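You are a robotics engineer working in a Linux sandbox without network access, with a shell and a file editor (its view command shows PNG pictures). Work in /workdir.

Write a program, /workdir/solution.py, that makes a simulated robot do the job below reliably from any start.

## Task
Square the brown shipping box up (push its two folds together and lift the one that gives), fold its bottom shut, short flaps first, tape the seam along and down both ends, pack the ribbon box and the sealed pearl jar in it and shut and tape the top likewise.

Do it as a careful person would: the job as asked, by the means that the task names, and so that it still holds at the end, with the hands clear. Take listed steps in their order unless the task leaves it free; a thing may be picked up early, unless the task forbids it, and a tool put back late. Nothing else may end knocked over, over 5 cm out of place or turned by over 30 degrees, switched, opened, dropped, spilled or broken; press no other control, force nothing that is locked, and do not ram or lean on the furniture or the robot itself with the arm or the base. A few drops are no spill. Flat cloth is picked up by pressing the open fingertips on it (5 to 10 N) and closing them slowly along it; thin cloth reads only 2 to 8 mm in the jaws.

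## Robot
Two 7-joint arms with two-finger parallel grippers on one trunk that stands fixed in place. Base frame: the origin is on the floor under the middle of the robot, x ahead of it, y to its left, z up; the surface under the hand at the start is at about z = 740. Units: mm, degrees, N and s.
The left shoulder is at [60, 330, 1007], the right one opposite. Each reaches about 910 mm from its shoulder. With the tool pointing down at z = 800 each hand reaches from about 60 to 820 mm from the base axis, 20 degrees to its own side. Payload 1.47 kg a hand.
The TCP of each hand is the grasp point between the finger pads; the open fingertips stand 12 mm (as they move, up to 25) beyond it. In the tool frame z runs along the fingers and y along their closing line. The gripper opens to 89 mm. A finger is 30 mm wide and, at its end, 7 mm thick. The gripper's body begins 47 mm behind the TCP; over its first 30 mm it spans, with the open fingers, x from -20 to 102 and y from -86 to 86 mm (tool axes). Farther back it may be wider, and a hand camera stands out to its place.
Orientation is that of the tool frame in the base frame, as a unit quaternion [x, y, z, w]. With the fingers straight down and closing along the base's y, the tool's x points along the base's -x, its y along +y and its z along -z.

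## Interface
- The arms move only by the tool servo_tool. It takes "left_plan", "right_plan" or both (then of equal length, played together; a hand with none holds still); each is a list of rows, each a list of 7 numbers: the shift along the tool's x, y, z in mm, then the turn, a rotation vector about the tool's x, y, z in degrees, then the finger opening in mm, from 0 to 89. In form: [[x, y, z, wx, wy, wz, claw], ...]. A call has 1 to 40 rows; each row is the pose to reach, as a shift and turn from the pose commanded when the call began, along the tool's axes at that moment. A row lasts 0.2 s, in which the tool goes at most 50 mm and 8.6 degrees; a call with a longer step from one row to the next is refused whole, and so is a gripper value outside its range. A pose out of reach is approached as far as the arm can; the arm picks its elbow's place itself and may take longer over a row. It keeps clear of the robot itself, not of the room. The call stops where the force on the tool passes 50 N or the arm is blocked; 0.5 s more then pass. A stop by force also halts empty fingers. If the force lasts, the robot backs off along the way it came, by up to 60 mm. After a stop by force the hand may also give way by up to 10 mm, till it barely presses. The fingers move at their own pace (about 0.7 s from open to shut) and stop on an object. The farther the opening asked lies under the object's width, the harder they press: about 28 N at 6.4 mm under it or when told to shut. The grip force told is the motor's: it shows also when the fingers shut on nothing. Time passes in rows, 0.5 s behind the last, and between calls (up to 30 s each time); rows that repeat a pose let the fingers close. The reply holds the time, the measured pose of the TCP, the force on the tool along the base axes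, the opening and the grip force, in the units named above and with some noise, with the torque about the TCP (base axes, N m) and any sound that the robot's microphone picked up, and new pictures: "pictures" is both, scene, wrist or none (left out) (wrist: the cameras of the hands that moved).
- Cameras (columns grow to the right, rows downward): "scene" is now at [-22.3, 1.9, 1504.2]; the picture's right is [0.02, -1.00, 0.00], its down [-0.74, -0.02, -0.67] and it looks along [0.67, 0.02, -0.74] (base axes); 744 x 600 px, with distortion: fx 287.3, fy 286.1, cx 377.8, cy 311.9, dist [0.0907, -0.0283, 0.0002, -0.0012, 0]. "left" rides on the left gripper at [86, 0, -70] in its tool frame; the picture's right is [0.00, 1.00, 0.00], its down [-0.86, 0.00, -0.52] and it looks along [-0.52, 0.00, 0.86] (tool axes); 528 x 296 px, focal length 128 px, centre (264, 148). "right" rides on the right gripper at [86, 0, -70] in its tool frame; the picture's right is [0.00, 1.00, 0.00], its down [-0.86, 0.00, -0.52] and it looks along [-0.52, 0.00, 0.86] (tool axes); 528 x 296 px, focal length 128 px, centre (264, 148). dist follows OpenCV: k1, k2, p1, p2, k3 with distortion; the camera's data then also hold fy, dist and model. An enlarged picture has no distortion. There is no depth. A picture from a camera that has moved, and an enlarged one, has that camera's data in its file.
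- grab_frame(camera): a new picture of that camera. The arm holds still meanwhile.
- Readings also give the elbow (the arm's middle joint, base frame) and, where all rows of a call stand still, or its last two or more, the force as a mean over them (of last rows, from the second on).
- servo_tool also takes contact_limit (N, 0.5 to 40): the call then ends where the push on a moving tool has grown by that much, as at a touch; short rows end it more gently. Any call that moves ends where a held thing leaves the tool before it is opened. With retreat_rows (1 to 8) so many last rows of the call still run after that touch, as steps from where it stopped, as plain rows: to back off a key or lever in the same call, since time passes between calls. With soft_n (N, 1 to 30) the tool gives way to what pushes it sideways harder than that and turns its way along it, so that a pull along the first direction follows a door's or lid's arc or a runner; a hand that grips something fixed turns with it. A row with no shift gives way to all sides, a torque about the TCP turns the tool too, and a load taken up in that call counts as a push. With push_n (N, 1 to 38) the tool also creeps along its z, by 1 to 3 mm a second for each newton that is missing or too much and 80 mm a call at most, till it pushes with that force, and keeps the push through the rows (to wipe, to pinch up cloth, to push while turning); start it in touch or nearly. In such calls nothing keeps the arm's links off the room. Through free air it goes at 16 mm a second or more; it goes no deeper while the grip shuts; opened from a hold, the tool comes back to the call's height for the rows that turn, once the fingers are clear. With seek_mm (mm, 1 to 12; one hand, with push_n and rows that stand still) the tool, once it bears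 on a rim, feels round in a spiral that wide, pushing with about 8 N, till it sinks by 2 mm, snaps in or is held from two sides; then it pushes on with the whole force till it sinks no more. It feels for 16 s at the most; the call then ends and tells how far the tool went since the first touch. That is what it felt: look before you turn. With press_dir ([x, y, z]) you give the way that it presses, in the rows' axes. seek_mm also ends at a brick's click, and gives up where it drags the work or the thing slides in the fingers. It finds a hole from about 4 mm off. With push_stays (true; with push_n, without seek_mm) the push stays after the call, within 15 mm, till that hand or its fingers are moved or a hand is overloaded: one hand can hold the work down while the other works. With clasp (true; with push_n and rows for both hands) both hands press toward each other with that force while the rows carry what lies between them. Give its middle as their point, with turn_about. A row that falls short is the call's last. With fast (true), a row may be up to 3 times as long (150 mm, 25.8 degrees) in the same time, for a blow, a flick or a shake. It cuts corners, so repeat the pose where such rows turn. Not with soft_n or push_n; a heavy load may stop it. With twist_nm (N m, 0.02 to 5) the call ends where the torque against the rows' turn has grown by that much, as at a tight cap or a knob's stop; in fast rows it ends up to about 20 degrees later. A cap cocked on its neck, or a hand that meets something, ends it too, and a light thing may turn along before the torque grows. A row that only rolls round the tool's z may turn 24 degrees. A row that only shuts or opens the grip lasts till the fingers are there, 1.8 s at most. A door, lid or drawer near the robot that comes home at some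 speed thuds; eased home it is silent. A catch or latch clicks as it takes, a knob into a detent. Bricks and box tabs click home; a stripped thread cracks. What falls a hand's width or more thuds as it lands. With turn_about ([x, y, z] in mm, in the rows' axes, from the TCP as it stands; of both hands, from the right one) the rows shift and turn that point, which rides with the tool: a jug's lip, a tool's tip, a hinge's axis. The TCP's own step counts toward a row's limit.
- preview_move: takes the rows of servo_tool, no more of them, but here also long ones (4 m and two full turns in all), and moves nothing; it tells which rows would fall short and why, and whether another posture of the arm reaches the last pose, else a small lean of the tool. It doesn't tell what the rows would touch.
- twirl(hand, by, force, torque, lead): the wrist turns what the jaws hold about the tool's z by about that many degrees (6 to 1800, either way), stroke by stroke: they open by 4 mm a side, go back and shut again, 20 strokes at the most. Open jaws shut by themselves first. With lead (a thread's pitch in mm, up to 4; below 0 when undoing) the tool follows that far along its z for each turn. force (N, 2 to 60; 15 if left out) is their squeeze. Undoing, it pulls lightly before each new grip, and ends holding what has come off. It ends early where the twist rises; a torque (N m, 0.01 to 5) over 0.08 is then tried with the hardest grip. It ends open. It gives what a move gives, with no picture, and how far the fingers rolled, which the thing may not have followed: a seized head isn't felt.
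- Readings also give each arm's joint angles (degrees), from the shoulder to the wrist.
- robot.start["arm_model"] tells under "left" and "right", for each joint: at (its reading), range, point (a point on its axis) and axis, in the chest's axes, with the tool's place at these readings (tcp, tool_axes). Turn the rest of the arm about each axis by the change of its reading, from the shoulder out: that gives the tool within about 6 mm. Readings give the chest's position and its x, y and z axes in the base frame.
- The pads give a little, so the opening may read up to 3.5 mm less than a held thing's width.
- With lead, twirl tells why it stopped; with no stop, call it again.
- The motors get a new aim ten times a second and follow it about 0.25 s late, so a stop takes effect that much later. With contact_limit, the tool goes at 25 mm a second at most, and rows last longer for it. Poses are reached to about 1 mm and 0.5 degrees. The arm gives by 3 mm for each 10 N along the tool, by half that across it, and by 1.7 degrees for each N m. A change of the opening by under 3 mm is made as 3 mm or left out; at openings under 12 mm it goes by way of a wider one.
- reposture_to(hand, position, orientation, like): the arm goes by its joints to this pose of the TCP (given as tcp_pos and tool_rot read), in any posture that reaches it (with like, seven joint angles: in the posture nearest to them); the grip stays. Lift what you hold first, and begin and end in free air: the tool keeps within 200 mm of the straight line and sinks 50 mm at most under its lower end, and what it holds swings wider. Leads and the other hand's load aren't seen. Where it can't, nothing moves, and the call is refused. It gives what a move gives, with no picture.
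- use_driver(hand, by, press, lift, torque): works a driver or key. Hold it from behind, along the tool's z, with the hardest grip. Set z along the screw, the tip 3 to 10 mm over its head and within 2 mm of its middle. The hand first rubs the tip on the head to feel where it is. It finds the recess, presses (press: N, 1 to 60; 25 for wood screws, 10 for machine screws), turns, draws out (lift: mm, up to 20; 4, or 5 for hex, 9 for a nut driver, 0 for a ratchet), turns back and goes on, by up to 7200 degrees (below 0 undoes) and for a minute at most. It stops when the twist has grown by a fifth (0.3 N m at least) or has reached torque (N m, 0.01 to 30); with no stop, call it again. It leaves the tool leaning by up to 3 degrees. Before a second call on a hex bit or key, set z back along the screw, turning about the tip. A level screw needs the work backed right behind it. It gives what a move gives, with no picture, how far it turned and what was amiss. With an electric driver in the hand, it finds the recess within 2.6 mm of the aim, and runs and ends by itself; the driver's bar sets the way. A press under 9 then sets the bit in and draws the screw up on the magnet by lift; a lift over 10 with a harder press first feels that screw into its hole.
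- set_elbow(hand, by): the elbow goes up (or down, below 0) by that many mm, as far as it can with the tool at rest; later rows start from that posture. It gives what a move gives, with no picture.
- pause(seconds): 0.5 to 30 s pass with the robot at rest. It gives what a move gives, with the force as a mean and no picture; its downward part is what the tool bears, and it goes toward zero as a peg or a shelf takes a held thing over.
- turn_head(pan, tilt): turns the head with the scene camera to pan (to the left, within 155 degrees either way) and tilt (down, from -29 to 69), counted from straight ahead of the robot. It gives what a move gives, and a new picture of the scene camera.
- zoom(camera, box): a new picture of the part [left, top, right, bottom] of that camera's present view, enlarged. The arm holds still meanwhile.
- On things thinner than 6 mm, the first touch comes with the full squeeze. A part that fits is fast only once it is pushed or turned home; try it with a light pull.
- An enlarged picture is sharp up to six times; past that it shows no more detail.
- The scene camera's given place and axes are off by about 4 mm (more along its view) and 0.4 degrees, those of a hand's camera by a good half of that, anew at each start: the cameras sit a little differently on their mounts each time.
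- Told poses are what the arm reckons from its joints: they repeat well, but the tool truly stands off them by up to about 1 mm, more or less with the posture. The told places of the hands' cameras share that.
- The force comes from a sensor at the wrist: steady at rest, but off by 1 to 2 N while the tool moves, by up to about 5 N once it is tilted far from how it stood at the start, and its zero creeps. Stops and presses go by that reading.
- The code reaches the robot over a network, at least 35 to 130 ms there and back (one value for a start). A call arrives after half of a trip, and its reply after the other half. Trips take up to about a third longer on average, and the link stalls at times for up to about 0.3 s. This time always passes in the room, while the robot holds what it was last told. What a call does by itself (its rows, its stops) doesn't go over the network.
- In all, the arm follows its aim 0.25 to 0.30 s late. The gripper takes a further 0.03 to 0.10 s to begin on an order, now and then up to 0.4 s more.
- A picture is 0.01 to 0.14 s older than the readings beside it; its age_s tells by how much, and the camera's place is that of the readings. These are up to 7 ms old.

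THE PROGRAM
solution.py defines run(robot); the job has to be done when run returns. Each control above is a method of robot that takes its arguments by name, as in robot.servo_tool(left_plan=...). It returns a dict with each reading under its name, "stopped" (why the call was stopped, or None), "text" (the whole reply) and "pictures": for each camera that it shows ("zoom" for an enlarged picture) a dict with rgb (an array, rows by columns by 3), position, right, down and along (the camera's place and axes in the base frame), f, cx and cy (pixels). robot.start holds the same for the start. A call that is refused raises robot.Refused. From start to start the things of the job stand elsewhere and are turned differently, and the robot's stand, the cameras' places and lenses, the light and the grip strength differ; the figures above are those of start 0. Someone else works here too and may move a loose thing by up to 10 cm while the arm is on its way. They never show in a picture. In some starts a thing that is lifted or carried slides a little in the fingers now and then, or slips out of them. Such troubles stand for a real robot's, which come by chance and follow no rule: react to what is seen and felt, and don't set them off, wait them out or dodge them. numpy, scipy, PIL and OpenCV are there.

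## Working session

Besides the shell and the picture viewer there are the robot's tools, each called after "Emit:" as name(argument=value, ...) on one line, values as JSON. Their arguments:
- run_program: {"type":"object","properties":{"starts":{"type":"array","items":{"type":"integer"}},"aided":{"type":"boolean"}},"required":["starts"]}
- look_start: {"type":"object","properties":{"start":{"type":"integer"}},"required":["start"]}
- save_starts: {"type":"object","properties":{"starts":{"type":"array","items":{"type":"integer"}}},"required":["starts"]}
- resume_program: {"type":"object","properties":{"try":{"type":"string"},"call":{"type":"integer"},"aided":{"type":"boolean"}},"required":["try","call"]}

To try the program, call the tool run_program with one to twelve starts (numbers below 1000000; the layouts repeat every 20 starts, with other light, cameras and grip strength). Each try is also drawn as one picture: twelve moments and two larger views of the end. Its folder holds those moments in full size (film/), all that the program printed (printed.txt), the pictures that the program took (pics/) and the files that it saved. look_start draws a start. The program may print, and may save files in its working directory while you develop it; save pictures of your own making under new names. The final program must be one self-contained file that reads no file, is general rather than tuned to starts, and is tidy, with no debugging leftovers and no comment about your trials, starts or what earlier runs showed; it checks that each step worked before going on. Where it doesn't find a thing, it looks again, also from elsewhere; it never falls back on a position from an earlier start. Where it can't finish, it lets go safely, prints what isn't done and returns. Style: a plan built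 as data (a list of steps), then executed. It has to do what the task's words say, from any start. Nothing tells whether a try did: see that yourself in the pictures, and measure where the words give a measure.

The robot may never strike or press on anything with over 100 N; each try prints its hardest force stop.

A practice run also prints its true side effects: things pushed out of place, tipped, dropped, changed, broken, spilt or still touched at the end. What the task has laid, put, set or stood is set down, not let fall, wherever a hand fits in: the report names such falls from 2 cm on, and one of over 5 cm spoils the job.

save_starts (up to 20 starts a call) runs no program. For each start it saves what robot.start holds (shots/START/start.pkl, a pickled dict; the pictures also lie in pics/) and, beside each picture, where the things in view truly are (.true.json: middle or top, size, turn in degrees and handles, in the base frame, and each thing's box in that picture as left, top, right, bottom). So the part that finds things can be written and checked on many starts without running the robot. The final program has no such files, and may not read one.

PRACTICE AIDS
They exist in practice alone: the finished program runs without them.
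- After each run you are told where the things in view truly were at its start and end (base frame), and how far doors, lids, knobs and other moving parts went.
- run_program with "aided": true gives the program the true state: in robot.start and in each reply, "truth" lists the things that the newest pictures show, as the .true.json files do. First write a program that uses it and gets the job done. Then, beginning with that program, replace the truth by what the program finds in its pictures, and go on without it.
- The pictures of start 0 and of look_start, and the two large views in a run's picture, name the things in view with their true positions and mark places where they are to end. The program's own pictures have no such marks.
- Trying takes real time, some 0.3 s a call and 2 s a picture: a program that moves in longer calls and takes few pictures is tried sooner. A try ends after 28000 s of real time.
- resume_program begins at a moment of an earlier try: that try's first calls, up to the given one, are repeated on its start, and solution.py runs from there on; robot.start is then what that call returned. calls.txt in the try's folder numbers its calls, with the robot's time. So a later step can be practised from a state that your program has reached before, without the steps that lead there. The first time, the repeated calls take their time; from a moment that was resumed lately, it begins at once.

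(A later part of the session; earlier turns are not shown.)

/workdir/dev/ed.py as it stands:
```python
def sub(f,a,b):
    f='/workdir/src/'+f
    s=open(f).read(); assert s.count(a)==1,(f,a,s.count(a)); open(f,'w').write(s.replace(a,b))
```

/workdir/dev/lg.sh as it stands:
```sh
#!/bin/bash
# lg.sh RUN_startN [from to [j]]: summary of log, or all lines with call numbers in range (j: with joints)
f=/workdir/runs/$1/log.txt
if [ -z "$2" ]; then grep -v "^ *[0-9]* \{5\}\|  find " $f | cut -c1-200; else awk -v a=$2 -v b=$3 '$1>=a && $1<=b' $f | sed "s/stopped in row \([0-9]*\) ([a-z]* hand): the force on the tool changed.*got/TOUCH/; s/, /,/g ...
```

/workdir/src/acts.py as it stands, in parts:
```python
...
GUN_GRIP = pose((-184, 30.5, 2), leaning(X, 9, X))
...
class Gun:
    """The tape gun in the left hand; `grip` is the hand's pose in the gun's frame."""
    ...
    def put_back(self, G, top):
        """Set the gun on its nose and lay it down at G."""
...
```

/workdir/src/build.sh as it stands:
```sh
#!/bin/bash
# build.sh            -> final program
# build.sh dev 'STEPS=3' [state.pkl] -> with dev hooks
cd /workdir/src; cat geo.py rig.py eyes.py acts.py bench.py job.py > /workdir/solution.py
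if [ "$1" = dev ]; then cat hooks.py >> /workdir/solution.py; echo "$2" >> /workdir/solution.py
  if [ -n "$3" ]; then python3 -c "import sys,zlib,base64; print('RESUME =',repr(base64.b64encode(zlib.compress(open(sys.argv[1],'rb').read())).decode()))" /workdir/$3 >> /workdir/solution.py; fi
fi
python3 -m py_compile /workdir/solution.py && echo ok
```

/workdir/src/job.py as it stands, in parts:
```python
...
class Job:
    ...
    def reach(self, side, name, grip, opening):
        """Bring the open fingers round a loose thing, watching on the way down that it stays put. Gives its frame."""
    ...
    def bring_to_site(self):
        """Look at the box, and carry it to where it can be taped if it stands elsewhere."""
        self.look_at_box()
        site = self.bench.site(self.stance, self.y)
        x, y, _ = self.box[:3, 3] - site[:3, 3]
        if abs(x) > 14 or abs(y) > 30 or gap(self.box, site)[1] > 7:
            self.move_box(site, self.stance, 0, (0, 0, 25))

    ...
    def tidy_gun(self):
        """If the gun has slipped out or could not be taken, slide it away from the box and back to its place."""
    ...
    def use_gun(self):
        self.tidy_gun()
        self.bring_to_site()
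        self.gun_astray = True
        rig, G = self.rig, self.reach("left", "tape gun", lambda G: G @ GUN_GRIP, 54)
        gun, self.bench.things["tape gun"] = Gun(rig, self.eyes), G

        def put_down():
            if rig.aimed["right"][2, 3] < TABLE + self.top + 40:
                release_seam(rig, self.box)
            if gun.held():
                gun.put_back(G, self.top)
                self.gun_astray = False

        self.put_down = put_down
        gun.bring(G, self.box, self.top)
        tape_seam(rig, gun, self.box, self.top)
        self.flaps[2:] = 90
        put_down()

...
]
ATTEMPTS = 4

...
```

Emit:
resume_program(try="051_start41", call=392, aided=true)

```text
start 41: the program ran to its end; ended at 1042 s after 199 calls; force stops 0; side effects: none; picture: runs/053_start41/film.png
truly, at the start (base frame, mm): ribbon box middle [604.0, -175.0, 764.0], turned -46.0 degrees; brown shipping box inside top [362.0, 77.0, 813.0], turned -95.0 degrees; sealed pearl jar middle [429.0, -229.0, 771.0], turned 58.0 degrees; brown shipping box left wall middle [419.0, 102.0, 748.0], turned to 2.0 degrees (shut 90.0, open 0.0); brown shipping box left top flap middle [511.0, 93.0, 748.0], turned to 0.0 degrees (shut 90.0, open 0.0); brown shipping box left bottom flap middle [327.0, 110.0, 748.0], turned to 0.0 degrees (shut 90.0, open 0.0); brown shipping box back wall middle [403.0, -68.0, 751.0], turned to 178.0 degrees (shut 90.0, open 0.0); yarn peg middle [395.0, -415.0, 789.0], turned 90.0 degrees; yarn peg middle [445.0, -415.0, 789.0], turned 90.0 degrees; brown shipping box back top flap middle [499.0, -77.0, 751.0], turned to 0.0 degrees (shut 90.0, open 0.0); brown shipping box front top flap middle [512.0, 63.0, 742.0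], turned to 0.0 degrees (shut 90.0, open 0.0); leaflet middle [695.0, 146.0, 873.0], turned -94.0 degrees; yarn peg middle [495.0, -415.0, 789.0], turned 90.0 degrees; brown shipping box front bottom flap middle [320.0, 81.0, 742.0], turned to 0.0 degrees (shut 90.0, open 0.0); brown shipping box back bottom flap middle [307.0, -59.0, 751.0], turned to 0.0 degrees (shut 90.0, open 0.0); yarn peg middle [545.0, -415.0, 789.0], turned 90.0 degrees
truly, at the end (base frame, mm): brown shipping box middle [374.0, 171.0, 802.0], turned -13.0 degrees; yarn peg middle [395.0, -415.0, 789.0], turned 90.0 degrees; yarn peg middle [445.0, -415.0, 789.0], turned 90.0 degrees; yarn peg middle [495.0, -415.0, 789.0], turned 90.0 degrees; swift spindle middle [415.0, -467.0, 790.0], turned 90.0 degrees; brown shipping box front top flap middle [366.0, 136.0, 863.0], turned to 90.3 degrees (shut 90.0, open 0.0); yarn peg middle [545.0, -415.0, 789.0], turned 90.0 degrees; bearing ring middle [475.0, -467.0, 768.0], turned 90.0 degrees; red tape gun middle [525.0, 428.0, 769.0], turned 20.0 degrees; brown shipping box left top flap middle [297.0, 116.0, 858.0], turned to 91.0 degrees (shut 90.0, open 0.0); peg block middle [470.0, -442.0, 752.0], turned -90.0 degrees; bearing ring middle [535.0, -467.0, 768.0], turned 90.0 degrees; brown shipping box right top flap middle [425.0, 84.0, 859.0], turned to 90.3 degrees (shut 90.0, open 0.0); brown shipping box back top flap middle [356.0, 64.0, 863.0], turned to 90.3 degrees (shut 90.0, open 0.0); brown shipping box left wall middle [262.0, 123.0, 802.0], turned to 87.2 degrees (shut 90.0, open 0.0); upper foot middle [450.0, -565.0, 753.0], turned -2.0 degrees
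truly, parts that move: brown shipping box left wall turns from 90 (shut) to 0 (open) degrees: 2 at the start, 2 to 135 on the way, 87.2 at the end; brown shipping box left top flap turns from 90 (shut) to 0 (open) degrees: 0 at the start, 0 to 167.4 on the way, 91 at the end; brown shipping box left bottom flap turns from 90 (shut) to 0 (open) degrees: 0 at the start, 0 to 168.3 on the way, 89.7 at the end; brown shipping box back wall turns from 90 (shut) to 0 (open) degrees: 178 at the start, 45 to 178 on the way, 92.8 at the end; brown shipping box back top flap turns from 90 (shut) to 0 (open) degrees: 0 at the start, -112.1 to 90.4 on the way, 90.3 at the end; brown shipping box front top flap turns from 90 (shut) to 0 (open) degrees: 0 at the start, -106.6 to 90.4 on the way, 90.3 at the end; brown shipping box front bottom flap turns from 90 (shut) to 0 (open) degrees: 0 at the start, 0 to 90.5 on the way, 90 at the end; brown shipping box back bottom flap turns from 90 (shut) to 0 (open) degrees: 0 at the start, 0 to 90.5 on the way, 90 at the end
tape the top: stopped in row 5 (left hand): the held thing left the tool; the commanded pose is now the measured one
tape the top: stopped in row 20 (left hand): the held thing left the tool; the commanded pose is now the measured one
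The box is packed and taped.
```

```bash
cd /workdir; dev/lg.sh 053_start41 | cut -c1-170; grep -n "set_elbow" runs/053_start41/log.txt | sed 's/  */ /g' | cut -c1-150
```

```text
 392 == 14 tape the top t=701
 407   box 64.0 (46915, [355.5, 96.2], (-8.6), (0.0), [90.0, 90.0, 39.0, 33.0]) true [358.5, 96.5, 859.0] -10.0 ftf=35 ltf=91 rtf=90
 418   slip [-0.8, 0.4, 0.7, -0.2] seen [-0.3, 2.6, -3.2] grip 19.9 22.0
 419 !! FAILED stopped in row 5 (left hand): the held thing left the tool; the commanded pose is now the measured one [('tape', 1266), ('use_gun', 1286), ('bring', 755), 
 422 == 14 tape the top t=755
 436   box 64.0 (43281, [352.9, 79.1], (0.6), (0.2), [91.0, 95.0, 38.0, 33.0]) true [355.0, 78.0, 863.0] 1.0 btf=34 ftf=35 rtf=90
 453   box 64.0 (45077, [357.3, 99.2], (-11.8), (-0.0), [90.0, 90.0, 37.0, 33.0]) true [360.5, 99.5, 859.0] -13.0 ftf=35 ltf=91 rtf=89
 463 !! FAILED stopped in row 20 (left hand): the held thing left the tool; the commanded pose is now the measured one [('tape', 1266), ('use_gun', 1286), ('bring', 753),
 465 == 14 tape the top t=832
 480   box 64.0 (45718, [357.8, 99.3], (-11.9), (-0.0), [90.0, 90.0, 37.0, 33.0]) true [360.5, 99.5, 859.0] -13.0 ftf=35 ltf=91 rtf=89
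 491   slip [-0.7, 0.7, 0.3, -0.0] seen [-0.8, 2.4, -2.6] grip 20.2 22.0
 501   slip [-1.0, 0.9, 1.2, 0.3] seen [-0.8, 2.4, -2.6] grip 20.0 22.0
 505   slip [-1.1, 0.3, 0.5, 0.3] seen [-0.8, 2.4, -2.6] grip 19.9 22.0
 538   slip [-0.9, 0.5, 1.2, 0.2] seen [-0.8, 2.4, -2.6] grip 19.8 22.0
 576   slip [0.1, 0.6, 0.5, 1.2] seen [-0.8, 2.4, -2.6] grip 19.8 22.0
 581   slip [1.4, 0.9, 1.4, 0.2] seen [-0.8, 2.4, -2.6] grip 20.3 22.0
 590   box 64.0 (34806, [358.5, 100.4], (-12.3), (0.1), [90.0, 92.0, 104.0, 90.0]) true [361.0, 100.0, 859.0] -13.0 ftf=90 ltf=91 rtf=90
 591   tape contrast 0.13
 591 == 15 have the gun in its place t=1041
```

```bash
cd /workdir && grep -E "slide_gun|find tape gun|left the tool" runs/053_start41/log.txt | sed 's/  */ /g; s/, /,/g; s/|.*//; s/stopped in row \([0-9]*\) ([a-z]* hand): the force on the tool changed.*got/TOUCH/' | cut -c1-130 | head -50
```

```text
 393 find tape gun ([479.1,204.0],10) ('err',[-1.9,-1.5],(-0.9))
 394 slide_gun:787 l[380,400,1130] F[-0.1,-0.4,0.5] w50.0 
 395 slide_gun:787 l[380,400,1130] F[0.1,-0.5,0.8] w50.0 
 396 slide_gun:787 l[374,336,1076] F[0.1,-0.5,0.6] w50.0 
 397 slide_gun:787 l[366,250,977] F[0.0,-0.4,0.6] w50.0 
 398 slide_gun:787 l[366,250,866] F[0.1,-0.6,0.8] w50.0 
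 399 slide_gun:788 l[367,250,819] F[-0.3,-0.3,3.0] w50.0 TOUCH 
 400 slide_gun:793 l[531,461,819] F[-2.3,-1.8,5.9] w50.4 
 401 slide_gun:793 l[558,477,819] F[-1.8,-1.9,5.5] w50.0 
 402 slide_gun:794 l[559,477,906] F[-0.3,-0.3,0.2] w49.7 
 403 slide_gun:794 l[558,477,967] F[0.0,-0.6,0.5] w49.7 
 406 find tape gun ([666.8,438.7],21) ('err',[0.2,-3.6],(-1.0))
 408 find tape gun ([666.8,438.4],21) ('err',[0.3,-3.9],(-1.1))
 411 find tape gun ([665.6,442.1],21) ('err',[-1.0,-0.3],(-1.0))
 413 find tape gun ([665.9,442.0],21) ('err',[-0.7,-0.4],(-1.1))
 419 bring:755 l[378,351,970] F[0.6,-0.7,0.6] w0.0 stopped in row 5 (left hand): the held thing left the tool; the commanded pose 
 419 !! FAILED stopped in row 5 (left hand): the held thing left the tool; the commanded pose is now the measured one [('tape',126
 423 find tape gun ([513.6,265.8],24) ('err',[-0.5,-0.4],(-0.6))
 424 slide_gun:787 l[380,400,1130] F[0.2,-0.5,0.7] w50.4 
 425 slide_gun:787 l[380,400,1130] F[0.1,-0.5,0.7] w50.4 
 426 slide_gun:787 l[384,360,1089] F[0.1,-0.4,0.6] w50.4 
 427 slide_gun:787 l[395,281,979] F[0.4,-0.4,0.7] w50.4 
 428 slide_gun:787 l[394,281,868] F[0.0,-0.4,0.5] w50.4 
 429 slide_gun:788 l[394,282,819] F[-0.2,-0.4,2.5] w50.4 TOUCH 
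 430 slide_gun:793 l[549,460,819] F[-2.1,-1.6,6.6] w50.0 
 431 slide_gun:794 l[549,462,907] F[-0.1,-0.5,0.2] w49.7 
 432 slide_gun:794 l[548,461,967] F[0.1,-0.6,0.3] w49.7 
 435 find tape gun ([675.6,440.4],24) ('err',[-0.4,-2.8],(-1.1))
 454 find tape gun ([675.5,440.5],24) ('err',[-0.5,-2.7],(-1.1))
 457 find tape gun ([674.6,444.2],24) ('err',[-1.4,0.9],(-0.7))
 459 find tape gun ([674.7,444.2],24) ('err',[-1.4,0.9],(-0.8))
 463 bring:753 l[430,365,923] F[0.4,0.0,0.6] w0.0 stopped in row 20 (left hand): the held thing left the tool; the commanded pose 
 463 !! FAILED stopped in row 20 (left hand): the held thing left the tool; the commanded pose is now the measured one [('tape',12
 466 find tape gun ([559.6,332.8],19) ('err',[-1.1,-3.9],(-1.8))
 467 slide_gun:787 l[380,399,1130] F[0.0,-0.4,1.0] w49.7 
 468 slide_gun:787 l[380,400,1130] F[-0.2,-0.6,0.9] w49.7 
 469 slide_gun:787 l[404,383,1080] F[0.0,-0.5,1.2] w49.7 
 470 slide_gun:787 l[442,360,949] F[0.0,-0.2,0.8] w49.7 
 471 slide_gun:787 l[441,359,866] F[-0.3,-0.4,1.0] w49.7 
 472 slide_gun:788 l[442,360,819] F[-0.1,-0.4,2.7] w49.7 TOUCH 
 473 slide_gun:793 l[556,457,819] F[-2.5,-2.0,6.6] w50.4 E=405 
 474 slide_gun:794 l[556,457,906] F[-0.3,-0.3,0.9] w49.7 
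 475 slide_gun:794 l[555,457,966] F[-0.2,-0.4,0.6] w49.7 
 479 find tape gun ([673.3,430.5],20) ('err',[-0.4,-3.2],(-1.0))
 481 find tape gun ([673.3,430.3],20) ('err',[-0.3,-3.4],(-1.1))
 484 find tape gun ([672.2,434.6],20) ('err',[-1.5,0.8],(-0.7))
 486 find tape gun ([672.4,433.4],20) ('err',[-1.2,-0.3],(-1.1))
```

```bash
cd /workdir && cat > /tmp/e.py <<'EOF'
from ed import sub
sub('job.py', '''        self.tidy_gun()
        self.bring_to_site()
        self.gun_astray = True
        rig, G = self.rig, self.reach("left", "tape gun", lambda G: G @ GUN_GRIP, 54)
        gun, self.bench.things["tape gun"] = Gun(rig, self.eyes), G
''', '''        rig, things, had_fallen = self.rig, self.bench.things, self.gun_astray
        self.tidy_gun()
        self.bring_to_site()
        self.gun_astray = True
        G = self.reach("left", "tape gun", lambda G: G @ GUN_GRIP, 54)
        gun = Gun(rig, self.eyes)
        if not had_fallen:
            things["tape gun"] = G
''')
sub('job.py', 'gun.put_back(G, self.top)', 'gun.put_back(things["tape gun"], self.top)')
sub('job.py', 'ATTEMPTS = 4', 'ATTEMPTS = 6')
EOF
dev/py /tmp/e.py; grep -c set_elbow runs/053_start41/log.txt; dev/lg.sh 053_start41 484 589 j | grep "l\[" | grep "|" | awk 'NR<=14 || NR%9==0 || /put_back/' | sed 's/tape_seam/ts/; s/release_seam/rs/; s/ r\[[^]]*\]//; s/heard[^|]*//' | cut -c1-100
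```

```text
0
 485 reach:1064 l[489,397,836]  | [-6,1,-2,143,-4,28,15 e 116,338,1299]
 487 reach:1069 l[490,397,771]  | [-6,12,-3,144,-5,16,16 e 170,344,1283]
 488 grip:195 l[490,397,771]  | [-6,12,-3,144,-5,16,16 e 170,344,1283]
 490 bring:753 l[422,372,927]  | [-11,25,-1,96,7,110,7 e 228,363,1251]
 492 bring:755 l[381,348,970]  | [-14,17,-4,104,18,115,15 e 192,366,1271]
 493 bring:755 l[313,308,992]  | [-19,3,-9,127,33,115,26 e 120,359,1297]
 494 bring:755 l[257,276,1010]  | [-25,-14,-15,149,40,114,38 e 36,334,1304]
 495 bring:757 l[322,261,985]  | [-20,1,-9,139,47,111,58 e 112,358,1299]
 496 bring:757 l[386,247,960]  | [-16,16,-6,126,52,110,80 e 185,373,1274]
 497 bring:757 l[386,248,960]  | [-17,16,-6,126,52,110,80 e 185,373,1274]
 498 bring:757 l[307,264,988]  | [-21,-2,-10,141,46,111,54 e 97,354,1301]
 499 bring:757 l[244,278,1009]  | [-26,-16,-16,151,39,114,34 e 24,329,1303]
 500 bring:757 l[243,278,1009]  | [-26,-16,-16,151,39,114,34 e 24,329,1302]
 503 bring:763 l[232,185,1003]  | [-20,-29,-6,164,52,107,43 e -35,302,1288]
 516 settle:836 l[221,130,997]   | [-14,-38,1,170,65,102,45 e -72,296,1271]
 525 settle:836 l[235,126,996]   | [-13,-33,2,168,67,100,45 e -52,302,1281]
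 534 rs:815 l[275,119,1061]   | [21,17,36,106,-11,60,72 e 168,-257,1274]
 554 round_edge:848 l[578,54,1011]   | [-4,37,10,87,71,97,108 e 279,336,1209]
 563 settle:836 l[588,54,995]   | [-4,40,10,86,70,96,105 e 287,336,1200]
 574 ts:888 l[449,81,1106]  | [-10,0,10,121,74,96,70 e 111,329,1300]
 577 put_back:773 l[392,171,1112]  | [-16,-10,1,130,66,108,59 e 61,329,1305]
 578 put_back:773 l[400,254,1086]  | [-18,5,-2,111,48,120,45 e 134,356,1294]
 579 put_back:773 l[413,326,1042]  | [-16,18,1,91,23,125,24 e 197,368,1269]
 580 put_back:773 l[420,371,1017]  | [-14,20,3,88,7,122,10 e 207,364,1264]
 582 put_back:775 l[420,370,972]  | [-14,21,3,94,7,115,9 e 211,364,1261]
 583 put_back:775 l[420,370,941]  | [-14,22,3,97,6,110,9 e 216,365,1258]
 584 put_back:776 l[419,372,922]  TOUCH | [-14,24,3,98,6,107,8 e 222,367,1254]
 585 put_back:777 l[489,396,771]  | [-8,11,-1,146,-9,13,20 e 167,346,1284]
 587 put_back:779 l[489,396,871]  | [-9,-5,1,143,-4,32,15 e 88,334,1303]
```

```bash
cd /workdir && src/build.sh dev 'STEPS=99;TRIES=6;VERBOSE=False'
```

```text
ok
```

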